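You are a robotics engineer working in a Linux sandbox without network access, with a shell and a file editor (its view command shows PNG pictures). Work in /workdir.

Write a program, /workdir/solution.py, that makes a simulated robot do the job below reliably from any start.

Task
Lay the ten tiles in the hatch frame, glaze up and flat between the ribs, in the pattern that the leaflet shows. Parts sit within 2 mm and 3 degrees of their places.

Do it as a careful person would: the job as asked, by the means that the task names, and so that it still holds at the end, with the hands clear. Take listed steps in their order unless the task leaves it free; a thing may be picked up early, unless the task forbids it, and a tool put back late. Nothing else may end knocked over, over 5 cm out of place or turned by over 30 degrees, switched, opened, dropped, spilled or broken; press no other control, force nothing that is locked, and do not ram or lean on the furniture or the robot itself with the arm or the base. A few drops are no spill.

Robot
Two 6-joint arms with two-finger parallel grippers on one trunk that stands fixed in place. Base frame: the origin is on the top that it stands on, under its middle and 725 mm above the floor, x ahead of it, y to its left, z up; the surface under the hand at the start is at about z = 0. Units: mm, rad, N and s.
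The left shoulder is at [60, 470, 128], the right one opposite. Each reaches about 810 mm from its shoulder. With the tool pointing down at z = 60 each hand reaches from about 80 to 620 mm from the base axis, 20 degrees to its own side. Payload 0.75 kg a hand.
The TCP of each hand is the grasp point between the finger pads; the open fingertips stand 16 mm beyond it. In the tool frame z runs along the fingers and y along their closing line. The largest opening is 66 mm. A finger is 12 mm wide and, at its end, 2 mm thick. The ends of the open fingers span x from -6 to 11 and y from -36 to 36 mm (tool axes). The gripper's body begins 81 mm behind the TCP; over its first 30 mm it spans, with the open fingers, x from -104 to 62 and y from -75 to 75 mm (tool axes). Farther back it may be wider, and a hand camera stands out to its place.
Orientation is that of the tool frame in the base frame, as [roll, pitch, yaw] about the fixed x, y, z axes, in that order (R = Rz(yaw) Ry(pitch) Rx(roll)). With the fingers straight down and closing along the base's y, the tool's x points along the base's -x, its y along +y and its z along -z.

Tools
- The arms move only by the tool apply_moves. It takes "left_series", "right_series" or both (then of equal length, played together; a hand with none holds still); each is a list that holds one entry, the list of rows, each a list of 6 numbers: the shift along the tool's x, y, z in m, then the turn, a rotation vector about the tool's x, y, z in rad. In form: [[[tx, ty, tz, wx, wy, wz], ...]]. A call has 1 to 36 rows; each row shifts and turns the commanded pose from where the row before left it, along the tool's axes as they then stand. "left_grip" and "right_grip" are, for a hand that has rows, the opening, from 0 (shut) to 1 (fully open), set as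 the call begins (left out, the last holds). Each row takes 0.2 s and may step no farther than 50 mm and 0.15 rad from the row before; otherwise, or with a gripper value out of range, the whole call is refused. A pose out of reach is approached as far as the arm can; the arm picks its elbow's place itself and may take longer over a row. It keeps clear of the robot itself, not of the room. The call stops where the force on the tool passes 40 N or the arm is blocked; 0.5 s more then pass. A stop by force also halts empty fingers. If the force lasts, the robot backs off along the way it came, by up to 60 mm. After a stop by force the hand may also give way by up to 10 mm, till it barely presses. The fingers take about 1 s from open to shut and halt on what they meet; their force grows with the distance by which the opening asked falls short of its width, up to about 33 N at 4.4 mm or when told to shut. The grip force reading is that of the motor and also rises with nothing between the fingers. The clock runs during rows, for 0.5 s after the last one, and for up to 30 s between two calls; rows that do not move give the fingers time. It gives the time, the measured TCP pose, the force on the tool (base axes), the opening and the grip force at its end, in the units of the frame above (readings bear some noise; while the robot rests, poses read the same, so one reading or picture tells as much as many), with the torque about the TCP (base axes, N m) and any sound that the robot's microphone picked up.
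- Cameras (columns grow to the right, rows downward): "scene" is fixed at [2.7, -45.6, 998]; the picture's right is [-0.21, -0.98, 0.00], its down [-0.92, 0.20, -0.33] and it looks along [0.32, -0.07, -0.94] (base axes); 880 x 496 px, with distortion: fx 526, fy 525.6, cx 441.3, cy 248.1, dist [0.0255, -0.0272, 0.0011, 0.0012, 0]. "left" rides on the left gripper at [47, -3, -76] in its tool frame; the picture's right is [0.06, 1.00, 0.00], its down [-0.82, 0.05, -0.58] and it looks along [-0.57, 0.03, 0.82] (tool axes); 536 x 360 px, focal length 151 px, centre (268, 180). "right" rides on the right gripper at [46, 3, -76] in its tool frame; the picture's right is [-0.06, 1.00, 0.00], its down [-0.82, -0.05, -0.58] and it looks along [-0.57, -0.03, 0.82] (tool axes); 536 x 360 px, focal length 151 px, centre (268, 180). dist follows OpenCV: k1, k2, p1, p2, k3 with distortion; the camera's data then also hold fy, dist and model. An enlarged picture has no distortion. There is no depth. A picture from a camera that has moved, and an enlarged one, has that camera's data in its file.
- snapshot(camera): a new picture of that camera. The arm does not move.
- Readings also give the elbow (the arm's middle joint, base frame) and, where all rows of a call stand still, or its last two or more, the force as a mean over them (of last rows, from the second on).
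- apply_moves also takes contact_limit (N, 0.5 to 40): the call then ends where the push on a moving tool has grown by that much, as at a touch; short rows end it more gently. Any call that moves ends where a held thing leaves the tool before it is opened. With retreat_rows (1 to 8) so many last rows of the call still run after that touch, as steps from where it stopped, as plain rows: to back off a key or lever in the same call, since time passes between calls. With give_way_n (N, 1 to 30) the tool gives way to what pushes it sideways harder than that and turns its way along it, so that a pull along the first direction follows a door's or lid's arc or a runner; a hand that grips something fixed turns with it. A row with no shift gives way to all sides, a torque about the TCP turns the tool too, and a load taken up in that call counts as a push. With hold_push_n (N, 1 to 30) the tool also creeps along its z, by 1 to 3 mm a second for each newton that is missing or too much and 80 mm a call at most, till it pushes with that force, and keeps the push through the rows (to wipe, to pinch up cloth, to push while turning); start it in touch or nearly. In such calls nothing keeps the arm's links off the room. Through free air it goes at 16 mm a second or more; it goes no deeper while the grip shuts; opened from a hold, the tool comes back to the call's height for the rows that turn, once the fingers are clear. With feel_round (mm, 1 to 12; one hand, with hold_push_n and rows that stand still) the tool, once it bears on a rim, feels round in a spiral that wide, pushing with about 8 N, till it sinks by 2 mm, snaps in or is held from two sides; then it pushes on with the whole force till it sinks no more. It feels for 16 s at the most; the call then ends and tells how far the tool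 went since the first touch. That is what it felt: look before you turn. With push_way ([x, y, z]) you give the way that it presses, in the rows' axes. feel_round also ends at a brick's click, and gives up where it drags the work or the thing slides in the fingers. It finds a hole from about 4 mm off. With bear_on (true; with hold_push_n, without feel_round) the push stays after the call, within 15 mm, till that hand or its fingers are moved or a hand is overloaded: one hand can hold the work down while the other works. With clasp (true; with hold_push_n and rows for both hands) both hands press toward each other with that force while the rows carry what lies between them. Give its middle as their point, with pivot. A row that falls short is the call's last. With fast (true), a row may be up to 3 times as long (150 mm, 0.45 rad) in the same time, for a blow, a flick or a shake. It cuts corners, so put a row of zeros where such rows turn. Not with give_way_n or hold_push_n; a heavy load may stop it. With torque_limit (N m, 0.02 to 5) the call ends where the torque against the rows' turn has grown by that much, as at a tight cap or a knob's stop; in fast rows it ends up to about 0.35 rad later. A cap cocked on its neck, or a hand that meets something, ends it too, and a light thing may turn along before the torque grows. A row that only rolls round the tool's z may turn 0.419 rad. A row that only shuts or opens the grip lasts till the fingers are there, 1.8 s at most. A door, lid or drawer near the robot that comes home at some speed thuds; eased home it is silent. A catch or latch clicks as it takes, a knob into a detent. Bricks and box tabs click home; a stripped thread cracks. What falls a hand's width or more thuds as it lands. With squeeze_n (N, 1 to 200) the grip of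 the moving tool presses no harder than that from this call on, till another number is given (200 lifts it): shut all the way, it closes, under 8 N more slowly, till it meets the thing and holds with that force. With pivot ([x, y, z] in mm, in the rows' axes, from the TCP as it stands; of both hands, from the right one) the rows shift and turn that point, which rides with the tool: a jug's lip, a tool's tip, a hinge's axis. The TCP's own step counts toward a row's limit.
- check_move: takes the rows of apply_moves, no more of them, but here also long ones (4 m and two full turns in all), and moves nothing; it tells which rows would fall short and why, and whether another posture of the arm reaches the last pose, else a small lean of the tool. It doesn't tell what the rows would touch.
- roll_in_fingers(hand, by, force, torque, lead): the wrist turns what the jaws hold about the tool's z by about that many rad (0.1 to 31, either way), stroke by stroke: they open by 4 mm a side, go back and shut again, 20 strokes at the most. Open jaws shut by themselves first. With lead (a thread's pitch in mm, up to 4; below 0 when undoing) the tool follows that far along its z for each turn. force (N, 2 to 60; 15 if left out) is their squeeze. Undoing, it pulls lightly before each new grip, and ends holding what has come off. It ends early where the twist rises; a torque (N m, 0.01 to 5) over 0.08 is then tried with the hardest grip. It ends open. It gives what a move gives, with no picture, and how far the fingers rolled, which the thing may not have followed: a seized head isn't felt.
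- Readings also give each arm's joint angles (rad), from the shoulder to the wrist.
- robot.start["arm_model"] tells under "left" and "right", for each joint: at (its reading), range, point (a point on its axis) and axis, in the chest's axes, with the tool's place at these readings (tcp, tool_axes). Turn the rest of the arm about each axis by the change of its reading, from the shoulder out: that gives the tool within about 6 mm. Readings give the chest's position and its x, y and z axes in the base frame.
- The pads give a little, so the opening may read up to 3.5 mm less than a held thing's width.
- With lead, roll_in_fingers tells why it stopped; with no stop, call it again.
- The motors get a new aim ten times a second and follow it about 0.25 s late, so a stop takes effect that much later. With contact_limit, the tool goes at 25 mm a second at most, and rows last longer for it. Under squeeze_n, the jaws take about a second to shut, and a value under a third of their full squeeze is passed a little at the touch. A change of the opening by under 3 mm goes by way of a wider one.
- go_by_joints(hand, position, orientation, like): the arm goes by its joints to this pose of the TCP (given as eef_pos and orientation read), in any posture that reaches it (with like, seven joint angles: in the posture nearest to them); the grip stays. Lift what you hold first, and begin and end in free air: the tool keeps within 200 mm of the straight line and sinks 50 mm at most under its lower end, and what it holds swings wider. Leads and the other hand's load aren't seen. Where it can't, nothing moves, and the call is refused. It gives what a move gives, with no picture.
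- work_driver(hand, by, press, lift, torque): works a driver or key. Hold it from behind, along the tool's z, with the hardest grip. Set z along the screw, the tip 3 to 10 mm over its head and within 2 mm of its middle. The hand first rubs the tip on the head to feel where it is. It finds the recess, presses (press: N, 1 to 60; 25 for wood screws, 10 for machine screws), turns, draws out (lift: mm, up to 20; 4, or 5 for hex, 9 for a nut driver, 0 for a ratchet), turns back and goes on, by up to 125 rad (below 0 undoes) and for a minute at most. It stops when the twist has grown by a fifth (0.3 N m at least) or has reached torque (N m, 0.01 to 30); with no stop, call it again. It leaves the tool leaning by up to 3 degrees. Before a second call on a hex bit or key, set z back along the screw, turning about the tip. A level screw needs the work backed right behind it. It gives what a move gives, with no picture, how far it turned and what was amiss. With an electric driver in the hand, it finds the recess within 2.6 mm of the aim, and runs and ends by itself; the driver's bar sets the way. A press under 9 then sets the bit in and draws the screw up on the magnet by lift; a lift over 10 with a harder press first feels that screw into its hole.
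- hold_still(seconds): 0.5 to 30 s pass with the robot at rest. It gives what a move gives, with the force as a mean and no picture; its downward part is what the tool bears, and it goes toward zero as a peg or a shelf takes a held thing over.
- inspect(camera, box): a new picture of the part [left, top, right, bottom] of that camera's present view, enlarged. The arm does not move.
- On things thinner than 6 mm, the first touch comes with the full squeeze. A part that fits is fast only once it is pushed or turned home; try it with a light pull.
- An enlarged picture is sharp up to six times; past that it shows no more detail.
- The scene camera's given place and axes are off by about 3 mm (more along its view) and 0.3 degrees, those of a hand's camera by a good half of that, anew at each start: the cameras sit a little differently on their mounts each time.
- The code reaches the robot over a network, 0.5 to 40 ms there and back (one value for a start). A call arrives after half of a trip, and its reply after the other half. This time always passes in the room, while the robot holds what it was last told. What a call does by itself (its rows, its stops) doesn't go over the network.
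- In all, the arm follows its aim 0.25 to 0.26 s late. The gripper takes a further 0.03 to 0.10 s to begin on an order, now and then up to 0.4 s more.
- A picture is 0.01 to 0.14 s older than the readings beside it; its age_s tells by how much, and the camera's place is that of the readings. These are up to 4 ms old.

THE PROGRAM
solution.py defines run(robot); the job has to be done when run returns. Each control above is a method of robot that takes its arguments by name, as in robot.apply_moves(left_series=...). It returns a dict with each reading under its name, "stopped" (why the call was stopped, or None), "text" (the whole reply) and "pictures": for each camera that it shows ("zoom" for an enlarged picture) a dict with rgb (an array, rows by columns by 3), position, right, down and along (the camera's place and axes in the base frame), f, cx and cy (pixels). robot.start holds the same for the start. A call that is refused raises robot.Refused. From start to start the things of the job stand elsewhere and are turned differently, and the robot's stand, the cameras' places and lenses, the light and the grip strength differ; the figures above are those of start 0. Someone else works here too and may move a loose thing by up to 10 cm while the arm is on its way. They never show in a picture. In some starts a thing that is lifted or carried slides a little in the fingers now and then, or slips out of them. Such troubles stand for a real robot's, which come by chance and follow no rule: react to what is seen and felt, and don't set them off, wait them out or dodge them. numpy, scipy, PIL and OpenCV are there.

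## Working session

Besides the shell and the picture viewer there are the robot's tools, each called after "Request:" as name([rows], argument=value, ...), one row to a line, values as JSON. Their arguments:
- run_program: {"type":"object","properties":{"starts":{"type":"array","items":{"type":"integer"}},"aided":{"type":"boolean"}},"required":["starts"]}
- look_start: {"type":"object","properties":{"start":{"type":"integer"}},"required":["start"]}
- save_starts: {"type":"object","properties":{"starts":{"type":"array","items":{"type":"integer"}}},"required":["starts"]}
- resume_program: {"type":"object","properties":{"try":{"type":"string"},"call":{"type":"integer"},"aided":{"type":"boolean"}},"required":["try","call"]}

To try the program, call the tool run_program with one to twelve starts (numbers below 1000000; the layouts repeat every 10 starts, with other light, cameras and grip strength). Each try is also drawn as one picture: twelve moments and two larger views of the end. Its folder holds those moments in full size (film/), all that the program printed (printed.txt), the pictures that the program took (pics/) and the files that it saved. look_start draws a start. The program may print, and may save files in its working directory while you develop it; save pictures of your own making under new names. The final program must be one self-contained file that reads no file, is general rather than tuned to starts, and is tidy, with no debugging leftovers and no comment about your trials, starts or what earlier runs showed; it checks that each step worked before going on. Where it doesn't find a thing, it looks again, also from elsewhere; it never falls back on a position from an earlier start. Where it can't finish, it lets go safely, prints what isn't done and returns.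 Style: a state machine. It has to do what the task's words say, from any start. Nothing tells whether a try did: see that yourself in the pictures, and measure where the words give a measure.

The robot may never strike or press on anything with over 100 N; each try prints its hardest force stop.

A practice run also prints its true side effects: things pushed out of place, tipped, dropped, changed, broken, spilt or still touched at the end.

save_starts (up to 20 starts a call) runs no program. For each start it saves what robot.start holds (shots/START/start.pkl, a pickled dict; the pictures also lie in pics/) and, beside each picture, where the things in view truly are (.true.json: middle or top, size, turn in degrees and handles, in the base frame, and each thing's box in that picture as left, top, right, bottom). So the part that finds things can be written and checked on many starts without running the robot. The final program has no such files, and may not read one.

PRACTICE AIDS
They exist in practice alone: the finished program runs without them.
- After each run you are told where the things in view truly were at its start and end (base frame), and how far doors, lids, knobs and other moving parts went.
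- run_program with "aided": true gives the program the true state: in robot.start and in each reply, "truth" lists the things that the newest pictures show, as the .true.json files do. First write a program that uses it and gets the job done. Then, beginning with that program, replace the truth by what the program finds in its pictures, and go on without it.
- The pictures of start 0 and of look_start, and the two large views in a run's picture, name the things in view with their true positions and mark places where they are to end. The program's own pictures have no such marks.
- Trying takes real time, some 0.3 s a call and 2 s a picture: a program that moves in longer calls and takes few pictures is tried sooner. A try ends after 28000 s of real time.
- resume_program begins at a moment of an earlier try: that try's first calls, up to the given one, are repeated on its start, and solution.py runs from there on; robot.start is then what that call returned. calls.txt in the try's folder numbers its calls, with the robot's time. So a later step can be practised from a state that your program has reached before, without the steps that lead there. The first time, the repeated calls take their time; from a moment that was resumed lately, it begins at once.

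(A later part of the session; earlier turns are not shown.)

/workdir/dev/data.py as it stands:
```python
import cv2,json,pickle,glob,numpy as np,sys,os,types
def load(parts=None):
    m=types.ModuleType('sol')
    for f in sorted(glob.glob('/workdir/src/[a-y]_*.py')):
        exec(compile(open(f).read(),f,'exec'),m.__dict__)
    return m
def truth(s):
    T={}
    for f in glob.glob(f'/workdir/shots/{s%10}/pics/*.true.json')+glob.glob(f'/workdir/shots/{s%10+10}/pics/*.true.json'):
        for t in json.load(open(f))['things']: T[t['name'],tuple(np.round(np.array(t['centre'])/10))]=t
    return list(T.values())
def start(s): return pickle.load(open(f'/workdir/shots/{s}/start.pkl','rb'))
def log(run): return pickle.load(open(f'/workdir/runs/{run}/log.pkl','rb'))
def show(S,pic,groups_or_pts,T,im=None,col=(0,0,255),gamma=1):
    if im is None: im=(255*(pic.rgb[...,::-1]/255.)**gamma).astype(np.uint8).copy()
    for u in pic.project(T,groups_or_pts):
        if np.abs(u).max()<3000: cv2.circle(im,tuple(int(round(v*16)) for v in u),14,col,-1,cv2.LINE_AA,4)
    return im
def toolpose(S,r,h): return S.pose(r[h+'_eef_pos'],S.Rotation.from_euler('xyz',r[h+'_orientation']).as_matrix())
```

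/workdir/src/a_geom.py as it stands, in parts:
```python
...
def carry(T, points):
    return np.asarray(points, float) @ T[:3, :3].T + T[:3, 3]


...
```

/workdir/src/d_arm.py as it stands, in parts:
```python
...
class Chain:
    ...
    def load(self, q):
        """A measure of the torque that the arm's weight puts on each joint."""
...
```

```bash
cd /workdir && python3 - <<'EOF'
import pickle,re
O=pickle.load(open('runs/013_start25/map.pkl','rb'))
def code(r):
    t=r['text']
    if 'every row' in t: return '   .'
    m=re.findall(r'row (\d): ([^;]*); short by ([\d.]+) mm and ([\d.]+)',t)
    if not m: return t[:60]
    m=m[-1]; return ('%3.0f'%float(m[2]))+('b' if 'body' in m[1] else 's' if 'stretch' in m[1] else 'j' if 'joint' in m[1] else '?')
T={}
for tag,_,r in O:
    if tag[0]=='base': T.setdefault(('base',tag[1],tag[4],tag[2]),[]).append('%4d:'%tag[3]+code(r))
    else: T.setdefault(tag[:3],[]).append('%4d:'%tag[3]+code(r))
for k in sorted(T): print(k,' '.join(T[k]))
print({re.sub(r'[-\d.]+','N',r['text'])[:150] for _,_,r in O})
EOF
```

```text
('base', -40, 0, 130)    0: 43b   90:100b  -90:100b
('base', -40, 0, 150)    0: 13b   90:100b  -90:100b
('base', -40, 0, 170)    0:  9b   90: 56b  -90: 56b
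('base', -40, 0, 190)    0:   .   90:  7b  -90:  6b
('base', -40, 0, 210)    0:   .   90:   .  -90:   .
('base', -40, 0, 230)    0:   .   90:   .  -90:   .
('base', -40, 0.3, 130)    0:   .   90: 90b  -90: 90b
('base', -40, 0.3, 150)    0:   .   90: 87b  -90: 87b
('base', -40, 0.3, 170)    0:   .   90:   .  -90:   .
('base', -40, 0.3, 190)    0:   .   90:   .  -90:   .
('base', -40, 0.3, 210)    0:   .   90:   .  -90:   .
('base', -40, 0.3, 230)    0:   .   90:   .  -90:   .
('base', 0, 0, 130)    0: 45b   45: 99b   90:100b  135: 99b  165: 83b  -45:101b  -90:100b -135: 96b
('base', 0, 0, 150)    0: 13b   45: 70b   90: 84b  135: 74b  165: 32b  -45: 77b  -90: 84b -135: 69b
('base', 0, 0, 170)    0:   .   45:   .   90: 38b  135: 39b  165:  4b  -45: 33b  -90: 37b -135: 33b
('base', 0, 0, 190)    0:   .   45:   .   90:   .  135:   .  165:   .  -45:   .  -90:   . -135:   .
('base', 0, 0, 210)    0:   .   45:   .   90:   .  135:   .  165:   .  -45:   .  -90:   . -135:   .
('base', 0, 0, 230)    0:   .   45:   .   90:   .  135:   .  165:   .  -45:   .  -90:   . -135:   .
('base', 0, 0.15, 130)    0:  6b   45: 95b   90: 95b  135: 96b  165: 72b  -45: 98b  -90: 95b -135: 93b
('base', 0, 0.15, 150)    0:   .   45: 46b   90: 71b  135: 60b  165:   .  -45: 56b  -90: 71b -135: 54b
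('base', 0, 0.15, 170)    0:   .   45:   .   90:   .  135:   .  165:   .  -45:   .  -90:   . -135:   .
('base', 0, 0.15, 190)    0:   .   45:   .   90:   .  135:   .  165:   .  -45:   .  -90:   . -135:   .
('base', 0, 0.15, 210)    0:   .   45:   .   90:   .  135:   .  165:   .  -45:   .  -90:   . -135:   .
('base', 0, 0.15, 230)    0:   .   45:   .   90:   .  135:   .  165:   .  -45:   .  -90:   . -135:   .
('base', 0, 0.3, 130)    0:   .   45: 91b   90: 90b  135: 93b  165:   .  -45: 94b  -90: 90b -135: 89b
('base', 0, 0.3, 150)    0:   .   45:   .   90: 38b  135: 34b  165:   .  -45:   .  -90: 40b -135: 11b
('base', 0, 0.3, 170)    0:   .   45:   .   90:   .  135:   .  165:   .  -45:   .  -90:   . -135:   .
('base', 0, 0.3, 190)    0:   .   45:   .   90:   .  135:   .  165:   .  -45:   .  -90:   . -135:   .
('base', 0, 0.3, 210)    0:   .   45:   .   90:   .  135:   .  165:   .  -45:   .  -90:   . -135:   .
('base', 0, 0.3, 230)    0:   .   45:   .   90:   .  135:   .  165:   .  -45:   .  -90:   . -135:   .
('base', 50, 0, 130)    0: 40b   90: 96b  -90: 96b
('base', 50, 0, 150)    0:  9b   90: 94b  -90: 94b
('base', 50, 0, 170)    0:   .   90: 47b  -90: 46b
('base', 50, 0, 190)    0:   .   90:   .  -90:   .
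('base', 50, 0, 210)    0:   .   90:   .  -90:   .
('base', 50, 0, 230)    0:   .   90:   .  -90:   .
('base', 50, 0.3, 130)    0:   .   90: 86b  -90: 86b
('base', 50, 0.3, 150)    0:   .   90: 65b  -90: 63b
('base', 50, 0.3, 170)    0:   .   90:   .  -90:   .
('base', 50, 0.3, 190)    0:   .   90:   .  -90:   .
('base', 50, 0.3, 210)    0:   .   90:   .  -90:   .
('base', 50, 0.3, 230)    0:   .   90:   .  -90:   .
('post', 90, -100)    0:   .   45:   .   90:   .  135:   .  -45:   .  -90:   . -135:   .
('post', 90, 0)    0: 59b   45: 46b   90:109b  135: 11b  -45:   .  -90:   . -135: 39b
('post', 120, -70)    0:   .   45:   .   90:   .  135:   .  -45:   .  -90:   . -135:   .
('post', 120, 0)    0:   .   45:   .   90: 13b  135:   .  -45:   .  -90:   . -135:   .
('post', 120, 70)    0:   .   45:   .   90:   .  135:   .  -45:   .  -90:   . -135:   .
('post', 150, 0)    0:   .   45:   .   90:   .  135:   .  -45:   .  -90:   . -135:   .
('post', 150, 70)    0:   .   45:   .   90:   .  135:   .  -45:   .  -90:   . -135:   .
('post', 180, 0)    0:   .   45:   .   90:   .  135:   .  -45:   .  -90:   . -135:   .
{"right hand would fall short: row N (row N: the arm would meet the robot's body; short by N mm and N rad; no clear posture reaches the last pose from h", 'every row is in reach', "right hand would fall short: row N (row N: the arm would meet the robot's body; short by N mm and N rad; another posture of the arm reaches the last p"}
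```

```bash
cd /workdir/runs; grep -E "APPROACH|SET_DOWN" 011_start38/log.txt | awk '$1>=475 && $1<=900' | cut -c1-200; grep -h "stretched" -B3 -A3 011_*/log.txt | cut -c1-220 | head -40
```

```text
 486   758 APPROACH Slot(colour='teal', x=52, y=52, yaw=0) left [522.6 146.4   0.8] r=564 direct=False width 49 grip [  0.   0.   5.   0.   0. 180.]
 506   784 SET_DOWN hand in tile [ -0.4  -0.    5.7   0.2  -0.  180. ] gap 48.3
 514   804 APPROACH Slot(colour='teal', x=-52, y=-52, yaw=0) right [175. -45.   0.] r=440 direct=True width 49 grip [0. 0. 5. 0. 0. 0.]
 529   828 APPROACH Slot(colour='teal', x=-52, y=-52, yaw=0) right [173.  -45.    0.6] r=440 direct=True width 49 grip [  0.   0.   5.   0.   0. 180.]
 545   856 APPROACH Slot(colour='teal', x=-52, y=-52, yaw=0) right [174.2 -47.    0.3] r=438 direct=True width 49 grip [0. 0. 5. 0. 0. 0.]
 561   882 APPROACH Slot(colour='teal', x=-52, y=-52, yaw=0) right [172.9 -44.9   0.5] r=440 direct=True width 49 grip [  0.   0.   5.   0.   0. 180.]
 578   916 APPROACH Slot(colour='teal', x=-52, y=-52, yaw=0) left [174.3 -47.3   0. ] r=530 direct=False width 49 grip [  0.   0.   5.   0.   0. 180.]
 589   932 SET_DOWN hand in tile [   0.3    0.     5.8    0.8   -0.  -180. ] gap 48.3
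 596   942 APPROACH Slot(colour='teal', x=-52, y=-52, yaw=0) left [175. -45.   0.] r=527 direct=False width 49 grip [  0.   0.   5.   0.   0. 180.]
 608   954 SET_DOWN hand in tile [  -0.9   -0.     5.     1.2   -0.  -180. ] gap 48.4
 615   963 APPROACH Slot(colour='teal', x=-52, y=-52, yaw=0) left [175. -45.   0.] r=527 direct=False width 49 grip [  0.   0.   5.   0.   0. 180.]
 630   978 SET_DOWN hand in tile [   0.3    0.     4.8    0.8    0.  -180. ] gap 48.4
 637   987 APPROACH Slot(colour='teal', x=-52, y=-52, yaw=0) left [175. -45.   0.] r=527 direct=False width 49 grip [  0.   0.   5.   0.   0. 180.]
 645   996 SET_DOWN hand in tile [  0.6   0.    5.7  -0.4   0.  180. ] gap 48.4
 651  1004 APPROACH Slot(colour='teal', x=-52, y=-52, yaw=0) left [175. -45.   0.] r=527 direct=False width 49 grip [  0.   0.   5.   0.   0. 180.]
 661  1014 SET_DOWN hand in tile [ -0.2  -0.    4.9  -0.2  -0.  180. ] gap 48.2
 668  1023 APPROACH Slot(colour='teal', x=-52, y=-52, yaw=0) left [175. -45.   0.] r=527 direct=False width 49 grip [  0.   0.   5.   0.   0. 180.]
 681  1036 SET_DOWN hand in tile [  0.5   0.    5.2  -0.4   0.  180. ] gap 48.3
 687  1043 APPROACH Slot(colour='teal', x=-52, y=-52, yaw=0) left [175. -45.   0.] r=527 direct=False width 49 grip [  0.   0.   5.   0.   0. 180.]
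 702  1059 SET_DOWN hand in tile [  0.5  -0.    4.8  -1.1   0.  180. ] gap 48.4
 708  1066 APPROACH Slot(colour='teal', x=-52, y=-52, yaw=0) left [175. -45.   0.] r=527 direct=False width 49 grip [  0.   0.   5.   0.   0. 180.]
 716  1076 SET_DOWN hand in tile [ -0.1   0.    5.4  -0.5   0.  180. ] gap 48.2
 723  1089 APPROACH Slot(colour='cream', x=-78, y=26, yaw=1.5707963267948966) right [275.  34.   0.] r=548 direct=True width 49 grip [0. 0. 5. 0. 0. 0.]
 743  1119 APPROACH Slot(colour='cream', x=-78, y=26, yaw=1.5707963267948966) right [274.  34.   0.] r=548 direct=True width 49 grip [0. 0. 5. 0. 0. 0.]
 777  1159 APPROACH Slot(colour='cream', x=78, y=-26, yaw=1.5707963267948966) right [ 491.8 -404.1    0. ] r=437 direct=True width 49 grip [  0.   0.   5.   0.   0. 180.]
 863  1266 APPROACH Slot(colour='teal', x=52, y=52, yaw=0) left [178.  -46.3   0. ] r=529 direct=False width 49 grip [0. 0. 5. 0. 0. 0.]
 871  1279 SET_DOWN hand in tile [ 0.8  0.   5.8 -0.   0.1 -0. ] gap 48.6
 878  1293 APPROACH Slot(colour='teal', x=52, y=52, yaw=0) right [175. -15.   0.] r=470 direct=True width 49 grip [  0.   0.   5.   0.   0. 180.]
 732  1104      BLOCKED [-12.2 -21.4 -57.2  -4.9   1.1   0.5] -> [ -18.3  -44.5 -110.4  -12.4    4.5    0. ]
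 733  1104     tile 76/76 moved [ 1.1  0.1 -0.1 -0.1  0.   0.1]
 734  1106       drive r [ 0.6  2.4 18. ] miss [ 6.3  8.2 34.1] at [296.   89.7 182.6] gap 66.1
 735  1107   TEXT right hand out of reach, approached as far as the arm can: row 2 (row 2: the arm is stretched; short by 13.0 mm and 0.017 rad)
 735  1107       drive r [-1.5  1.9 30.9] miss [ 3.8  0.4 16.7] at [298.1  91.5 230.6] gap 66.1
 735  1107      BLOCKED [ -19.5  -44.7 -110.5  -12.3    4.5    0.1] -> [ -28.1  -56.7 -211.7  -21.5    8.5   -0.1]
 736  1107     tile 67/67 moved [ 2.1  1.5 -0.7 -0.1 -0.   0.1]
 737  1108   TEXT right hand out of reach, approached as far as the arm can: row 1 (row 1: the arm is stretched; short by 29.0 mm and 0.017 rad)
 737  1108       drive r [-1.   3.5 33.9] miss [  1.6  -4.8 -32.9] at [298.8  90.3 231.6] gap 66.1
 738  1110 RECOVER 
 740  1112 SURVEY 
```

```bash
cd /workdir/dev; cat t_plan.py; cd ../runs; awk '$1>=258 && $1<=290' 011_start33/log.txt | cut -c1-200
```

```text
from data import *; import time
S=load(); globals().update(S.__dict__)
np.set_printoptions(precision=0, suppress=True, linewidth=200)
class R: pass
for s in range(10):
    r=R(); r.start=start(s); arms=[Arm(r,'left'),Arm(r,'right')]; W=World(); tr=truth(s)
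    t=[t for t in tr if 'frame' in t['name']][0]; W.frame=flat(*t['centre'][:2],np.radians(t['yaw']))@pose((0,-8.5,0))
    lf=[t for t in tr if 'leaf' in t['name']][0]; LF=flat(*lf['centre'][:2],np.radians(lf['yaw']))
    cols={'square tile':['yellow','blue'],'narrow tile':['black','red']*2,'long tile':['teal','cream']*2}
    for t in tr:
        if t['name'] in cols and cols[t['name']]: W.loose.append(Tile(cols[t['name']].pop(),flat(*t['centre'][:2],np.radians(t['yaw']))))
    out=[]; t0=time.time()
    for slot in SLOTS:
        for k in range(3):
            b=W.best_pick(arms,slot)
            if b is None: out.append('NONE'); break
            arm,tile,grip,direct=b; H=tile.place@grip.hand; W.forget(tile)
            B=carry(inverse(LF)@H,BODY); leaf=np.hypot(np.maximum(0,-96+.5*B[:,2]-B[:,1]),np.maximum(0,np.abs(B[:,0])-210)).min()
            out.append('%s%s r%.0f c%.0f%s%s'%(slot.colour[:3],arm.name[0].upper(),apart(tile.place,arm.shoulder),W.pick_cost(arm,tile,grip),' p%.0f'%np.degrees(np.arccos(grip.hand[2,2])) if grip.hand[2,2]<.999 else '',' LEAF%.0f'%leaf if leaf<40 else ''))
            if direct: c,g=W.best_goal(arm,slot,grip); W.laid[slot]=g; out[-1]+=' >r%.0f c%.0f'%(apart(W.frame@g,arm.shoulder),c); break
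            p=W.free_place(arm,arms[1-arms.index(arm)],slot.colour,grip); W.loose.append(Tile(slot.colour,p)); out[-1]+=' via%s'%p[:2,3]
    print(s,'%.0fs'%(time.time()-t0),' | '.join(out))
 258   425       drive r [-0.8  1.1 40.2] miss [ 0.5  1.4 -0.9] at [ 193.4 -386.9   44.1] gap 48.4
 258   425 CARRY_OVER hand in tile [ -0.2   0.    5.   -0.1   0.  180. ] gap 48.4
 259   431       drive r [119.  143.2   8.5] miss [-2.  -1.2 -0.7] at [ 309.2 -241.8   51.9] gap 48.4
 260   431     tile 27/125 moved [ 0.  -0.6 -0.2  0.1 -0.5  1. ]
 260   431     tile 77/109 moved [  0.3   0.   -1.   -0.  -16.6  -0.3]
 260   431    surprise 451.3 [  0.3   0.   -1.   -0.  -16.6  -0.3] sd [3.  0.3 0.5 0.7 0.8 0.5]
 260   431     frame 99/108 moved [ 1.8 -1.4  0.7 -0.1  0.3 -0.2]
 260   431 LAY hand in tile [   1.2   -0.     5.9  -25.9    0.  -177.9] gap 48.4
 261   434       drive r [  2.9  -2.9 -21.8] miss [ 0.5 -1.3 -2.8] at [ 309.  -244.7   26. ] gap 48.4
 262   434     tile 25/125 moved [ 0.3 -0.6 -0.2  0.1 -0.7  1.3]
 262   434     tile 85/109 moved [  0.3  -0.1  -1.    0.  -15.4  -0.4]
 262   434    surprise 395.5 [  0.3  -0.1  -1.    0.  -15.4  -0.4] sd [0.7 0.3 0.5 0.7 0.8 0.5]
 262   434     frame 87/91 moved [-0.1 -0.6 -0.6  0.  -0.1  0.3]
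 262   434    offset 1.71 11.6 13.7 [ 1.5  1.1 12.6  0.   1.2 -0.4]
 263   435       drive r [-0.7  1.9  2.5] miss [-1.  -1.2 -0.9] at [ 307.6 -244.    27.7] gap 48.4
 264   437       drive r [0.9 1.2 0.5] miss [-0.2 -0.  -0. ] at [ 308.3 -242.8   28.1] gap 48.4
 264   437      settle [-0.5  1.9  2.4 -1.2  0.4  0.4] -> [ 0.2  0.1  0.3 -0.4  0.4  0.1]
 265   437     tile 22/125 moved [ 0.  -0.6 -0.1  0.1 -0.4  0.7]
 265   437     tile 85/109 moved [  0.3  -0.   -1.2   0.  -16.2  -0.4]
 265   437    surprise 434.7 [  0.3  -0.   -1.2   0.  -16.2  -0.4] sd [3.  0.3 0.5 0.7 0.8 0.5]
 265   437     frame 81/90 moved [-0.3  0.4  0.1  0.  -0.  -0.1]
 265   437    offset 0.45 14.1 14.6 [ 0.3 -0.4 14.3  0.2 -0.2 -0. ]
 266   438       drive r [ 0.8  0.  -7.5] miss [-1.1 -0.4 -0.3] at [ 307.7 -243.1   20.3] gap 48.4
 267   438     tile 25/126 moved [-0.2 -0.5 -0.1  0.  -0.2 -0. ]
 267   438     tile 85/109 moved [  0.2  -0.1  -1.5   0.  -16.1  -0.3]
 267   438    surprise 439.4 [  0.2  -0.1  -1.5   0.  -16.1  -0.3] sd [0.7 0.3 0.5 0.7 0.8 0.5]
 267   438     frame 85/98 moved [ 0.   0.   0.1  0.1 -0.  -0. ]
 267   438    offset 1.28 6.0 6.3 [ 0.4 -1.   6.1 -0.2  0.1  0.4]
 268   440       drive r [1.  0.1 0.1] miss [ 0.1 -0.3 -0. ] at [ 308.9 -243.2   20.4] gap 48.4
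 268   440      settle [ 1.   0.1  0.7 -0.1 -0.2 -0.4] -> [-0.1  0.3  0.6 -0.1  0.   0.1]
 269   440     tile 17/125 moved [-0.  -0.5 -0.1  0.  -0.  -0. ]
 269   440     tile 84/109 moved [  0.4  -0.1  -0.9   0.  -15.9  -0.2]
 269   440    surprise 418.2 [  0.4  -0.1  -0.9   0.  -15.9  -0.2] sd [0.8 0.3 0.5 0.7 0.8 0.5]
 269   440     frame 82/101 moved [ 0.1 -0.1  0.   0.  -0.   0. ]
 269   440    offset 0.58 6.4 6.9 [0.6 0.3 6.7 0.  0.3 0.1]
 270   442 CHECK 
 271   443       drive r [-0.5  0.4 19.5] miss [0.4 1.2 1.1] at [ 309.5 -241.9   41.1] gap 56.6
 272   446       drive r [59.   0.   2.8] miss [-0.2 -0.7  0.2] at [ 370.5 -243.1   45.1] gap 66.0
 273   446     frame 34/41 moved [ 0.7  1.3  0.4  0.   0.  -0.2]
 273   446     tile 98/98 moved [ 3.   0.   0.7  0.2 -3.6  0.4]
 274   448       drive r [-99.6 -46.6  -0.4] miss [-0.2 -0.8  0. ] at [ 271.8 -291.7   45. ] gap 66.0
 275   448     frame 69/70 moved [-0.1 -0.2 -3.2  0.   0.6  0.1]
 275   448     tile 52/65 moved [-0.9  1.3  2.2  1.9  1.1  0.1]
 275   448    verdict 2 2.3 -1.0 5.3
 275   448    TRUE teal tilt 2 z [8.0, 22.0] at [ 2.5 -0.3] rubs 0 -> rub_in NO
 275   448 RUB_IN 
 276   450       drive r [38.6 46.5 -8.1] miss [-0.6 -0.3 -1.8] at [ 309.2 -244.7   35. ] gap 0.2
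 277   452       drive r [  0.9   0.1 -13.2] miss [-0.  -0.7 -0.5] at [ 309.8 -245.1   21.3] gap 0.2
 277   452      settle [ 0.   0.8  0.5  0.2 -0.3 -0. ] -> [ 0.   0.8  0.5  0.2 -0.3 -0. ]
 278   457       rubbed: hand-target [2.1 2.4 5.7] force [2.4, -0.3, 22.2]
 279   458       drive r [-2.4 -2.1 10.9] miss [0.2 0.2 0.7] at [ 310.  -244.1   29.5] gap 0.2
 279   458 CHECK 
 280   460       drive r [-0.2  0.1 10.5] miss [0.8 0.2 0.7] at [ 310.9 -243.9   40.7] gap 0.2
 281   461       drive r [61.2 -0.   4.5] miss [-0.4  0.  -1.5] at [ 371.1 -243.5   43.4] gap 66.0
 282   461     frame 36/44 moved [ 0.1  0.3  2.9  0.2 -0.5 -0.1]
 282   461     tile 97/97 moved [-0.1  0.3 -0.9  0.5 -1.5  0.6]
 283   464       drive r [-99.5 -47.2   1.3] miss [0.  0.2 0.9] at [ 272.8 -291.8   45.9] gap 66.0
 284   464     frame 69/71 moved [-0.1 -0.8 -3.   0.   0.5  0.2]
 284   464     tile 52/61 moved [-1.   1.   1.7  1.2  1.3  0. ]
 284   464    verdict 2 1.5 -1.1 1.7
 284   464    TRUE teal tilt 0 z [8.0, 18.0] at [-1.   0.6] rubs 1 -> rub_in NO
 284   464 RUB_IN 
 285   466       drive r [ 38.2  49.1 -10.8] miss [ 0.1 -2.1 -0.3] at [ 310.4 -243.9   34.7] gap 0.0
 286   467       drive r [  0.2   1.9 -14.7] miss [-0.5 -1.2 -1.3] at [ 309.8 -243.    18.7] gap 0.0
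 286   467      settle [ 0.5  1.2  1.3  0.2 -0.3 -0.1] -> [ 0.5  1.2  1.3  0.2 -0.3 -0.1]
 287   470   STOPPED stopped in row 11 (right hand): the force on the tool passed its limit at 45 N (the readings are from after the stop); the commanded pose is now the measured one
 287   470 RECOVER 
 289   473       drive r [-0.4  0.4 26.6] miss [-1.9  1.8  3.3] at [ 309.1 -240.3   48.3] gap 0.0
 290   476 SURVEY 
```

```bash
cd /workdir/dev && cat > t.py <<'EOF'
from replay import *
import re
O=pickle.load(open('../runs/013_start25/map.pkl','rb')); R=[]
P=[(x,s*y,z) for x,y,z in ((20,75,97),(-20,75,97),(38,0,140),(-57,0,140)) for s in(-1,1)]
for tag,T,r in O:
    if tag[0]!='base': continue
    m=re.findall(r'short by ([\d.]+) mm',r['text']); sh=float(m[-1]) if m else 0
    R.append((np.linalg.norm(carry(T,P)[:,:2]-(60,-470),axis=1).min(),sh,*tag[1:]))
R=np.array(sorted(R)); print(R[(R[:,0]>97)&(R[:,0]<126)])
EOF
python3 t.py; cd ../runs; grep -h rubbed 011_*/log.txt 010_*/log.txt | sed 's/.*hand-target//' | head -70 | paste - - 
```

```text
[[  97.1   56.   -40.   170.   -90.     0. ]
 [  97.1   56.   -40.   170.    90.     0. ]
 [  97.1   37.     0.   170.   -90.     0. ]
 [  97.1   38.     0.   170.    90.     0. ]
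 [  97.1   46.    50.   170.   -90.     0. ]
 [  97.1   47.    50.   170.    90.     0. ]
 [  97.6   72.     0.   130.   165.     0.1]
 [ 102.2   93.     0.   130.   135.     0.3]
 [ 102.2   89.     0.   130.  -135.     0.3]
 [ 102.2   91.     0.   130.    45.     0.3]
 [ 102.2   94.     0.   130.   -45.     0.3]
 [ 105.5   46.     0.   150.    45.     0.1]
 [ 105.5   54.     0.   150.  -135.     0.1]
 [ 105.5   56.     0.   150.   -45.     0.1]
 [ 105.5   60.     0.   150.   135.     0.1]
 [ 108.9   87.   -40.   150.    90.     0.3]
 [ 108.9   38.     0.   150.    90.     0.3]
 [ 108.9   40.     0.   150.   -90.     0.3]
 [ 108.9   87.   -40.   150.   -90.     0.3]
 [ 108.9   63.    50.   150.   -90.     0.3]
 [ 108.9   65.    50.   150.    90.     0.3]
 [ 109.9   33.     0.   170.   -45.     0. ]
 [ 109.9   39.     0.   170.   135.     0. ]
 [ 109.9   33.     0.   170.  -135.     0. ]
 [ 109.9    0.     0.   170.    45.     0. ]
 [ 112.    13.     0.   150.     0.     0. ]
 [ 112.     9.    50.   150.     0.     0. ]
 [ 112.    13.   -40.   150.     0.     0. ]
 [ 112.1    0.     0.   170.   -90.     0.1]
 [ 112.1    0.     0.   170.    90.     0.1]
 [ 113.3    6.     0.   130.     0.     0.1]
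 [ 115.9    4.     0.   170.   165.     0. ]
 [ 116.7    7.   -40.   190.    90.     0. ]
 [ 116.7    6.   -40.   190.   -90.     0. ]
 [ 116.7    0.     0.   190.   -90.     0. ]
 [ 116.7    0.     0.   190.    90.     0. ]
 [ 116.7    0.    50.   190.    90.     0. ]
 [ 116.7    0.    50.   190.   -90.     0. ]
 [ 117.4    0.     0.   150.   165.     0.1]
 [ 119.7    0.     0.   130.   165.     0.3]
 [ 120.9   34.     0.   150.   135.     0.3]
 [ 120.9    0.     0.   150.   -45.     0.3]
 [ 120.9    0.     0.   150.    45.     0.3]
 [ 120.9   11.     0.   150.  -135.     0.3]
 [ 124.3    0.     0.   170.  -135.     0.1]
 [ 124.3    0.     0.   170.   -45.     0.1]
 [ 124.3    0.     0.   170.    45.     0.1]
 [ 124.3    0.     0.   170.   135.     0.1]]
 [0.3 0.4 3.4] force [-0.8, 0.9, 14.5]	 [ 0.3 -0.1  4.5] force [-1.6, -2.8, 12.1]
 [ 0.8  0.7 12.5] force [-1.9, -3.6, 24.1]	 [ 1.3 -1.4 -0.9] force [1.9, 3.2, 12.2]
 [-0.2  1.3  4.8] force [-1.7, -2.7, 12.1]	 [0.8 0.4 1.9] force [-4.4, -6.8, 15.6]
 [-0.6 -1.8  3. ] force [-4.4, -6.0, 12.9]	 [0.3 0.8 3.9] force [-6.6, -3.9, 14.0]
 [-0.   0.5  4.6] force [-2.7, -2.3, 24.0]	 [ 0.1 -0.5  4.1] force [-1.9, -3.7, 18.9]
 [-1.3 -0.4  2.1] force [-1.2, -3.5, 15.4]	 [1.  2.2 5.2] force [-3.4, -3.9, 19.1]
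 [0.  0.7 5. ] force [-1.2, -0.7, 16.3]	 [-3.2  0.6 -2.6] force [-1.7, 2.3, 6.3]
 [ 1.  -1.7  2.9] force [0.1, -1.8, 11.0]	 [-0.8 -0.   5.3] force [-3.8, 3.6, 18.3]
 [ 0. -1.  3.] force [-1.4, -1.6, 12.1]	 [-0.3 -0.2  3.7] force [-4.6, -7.7, 13.9]
 [-0.2 -1.4  4.1] force [-1.2, -2.3, 12.6]	 [-0.2  0.1  4.1] force [-3.5, -1.8, 15.6]
 [-0.2 -0.6  3.7] force [-2.0, -5.2, 10.7]	 [ 0.1 -0.   9. ] force [-1.5, -5.7, 21.3]
 [-0.7 -2.3  2.7] force [-2.7, -4.5, 10.9]	 [-1.6  0.1  3.1] force [-4.8, -9.0, 16.7]
 [-0.3 -0.1  3.6] force [-0.9, 0.9, 17.7]	 [2.1 2.4 5.7] force [2.4, -0.3, 22.2]
 [1.1 0.2 5.4] force [0.3, -3.8, 11.7]	 [0.2 1.  5. ] force [1.9, 0.3, 14.5]
 [0.6 0.2 4.9] force [-0.4, -1.9, 13.8]	 [ 0.2 -0.6  4.8] force [-4.2, -4.4, 25.5]
 [-1.3 -0.8  2.9] force [-1.6, -2.9, 14.1]	 [0.6 0.5 3.9] force [-4.5, -5.9, 8.7]
 [0.2 0.5 4.1] force [1.6, 3.0, 14.7]	 [-0.6 -0.5  3.9] force [1.6, 2.5, 16.6]
 [1.1 0.6 4.1] force [-2.5, -3.2, 18.4]	 [0.2 0.5 4.5] force [-3.1, -2.7, 19.7]
 [-0.2  0.4  4.1] force [1.7, -1.1, 18.2]	 [ 2.1 -2.1  4.4] force [-1.5, -2.9, 19.2]
 [1.  0.1 1.3] force [-0.3, 2.8, 13.6]	 [-1.5 -0.1  1.6] force [-4.3, -2.1, 11.3]
 [-1.5 -0.5  2.9] force [-0.1, 1.3, 10.9]	 [ 0.6 -3.1  2.9] force [-3.3, -1.2, 13.6]
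 [1.  0.7 3.6] force [-4.6, -8.3, 13.7]	 [-0.1  0.7  2.7] force [1.3, -4.4, 20.0]
 [-0.8 -1.   2.8] force [-6.5, -7.6, 15.4]	 [-1.2  0.1  3.1] force [0.9, -3.5, 20.9]
 [ 0.2 -0.1  5.4] force [-3.3, -4.1, 19.6]	 [-0.7 -1.6  5.3] force [-1.9, -4.3, 21.2]
 [-1.7 -0.3  5.6] force [-6.1, -2.6, 15.8]	 [-2.1 -1.9  5.2] force [-4.6, -2.1, 22.0]
 [0.6 3.3 3.1] force [2.1, 1.9, 18.2]	 [-1.1 -0.1  6.7] force [-1.6, -3.5, 19.1]
 [-1.3 -1.8  6.6] force [-0.9, -6.3, 19.5]	 [ 0.2 -2.1  6.2] force [-3.5, -9.0, 18.6]
 [0.  0.6 4.4] force [-4.8, -7.0, 11.9]	 [-0.4 -0.5  4.5] force [-2.0, -3.1, 15.4]
 [-1.7 -0.7  4.4] force [-4.1, -7.8, 15.4]	 [-1.  -2.1  1. ] force [-4.6, -5.2, 8.8]
 [-1.9  0.8  4.2] force [-5.9, -7.9, 11.0]	 [-0.9 -0.4  2.3] force [-3.8, -4.5, 9.9]
 [-1.1 -2.9  1.8] force [-1.7, -4.9, 12.8]	 [ 1.3 -0.1  4. ] force [-2.5, -2.2, 18.1]
 [0.  0.5 3.2] force [-0.9, -8.1, 19.2]	 [-0.8 -0.2  3.1] force [-1.4, -11.4, 18.8]
 [-2.3  2.7  3.1] force [-3.6, -9.1, 13.2]	 [-2.9  1.9  3.1] force [-1.0, -4.3, 19.6]
 [ 0.5 -0.1  4.3] force [-2.1, -2.2, 16.7]	 [ 0.2 -0.6  5. ] force [-5.8, -7.0, 15.7]
 [-1.4  0.7  5.1] force [-5.4, -5.8, 15.9]	 [0.1 0.1 5. ] force [-4.4, -2.5, 15.9]
```

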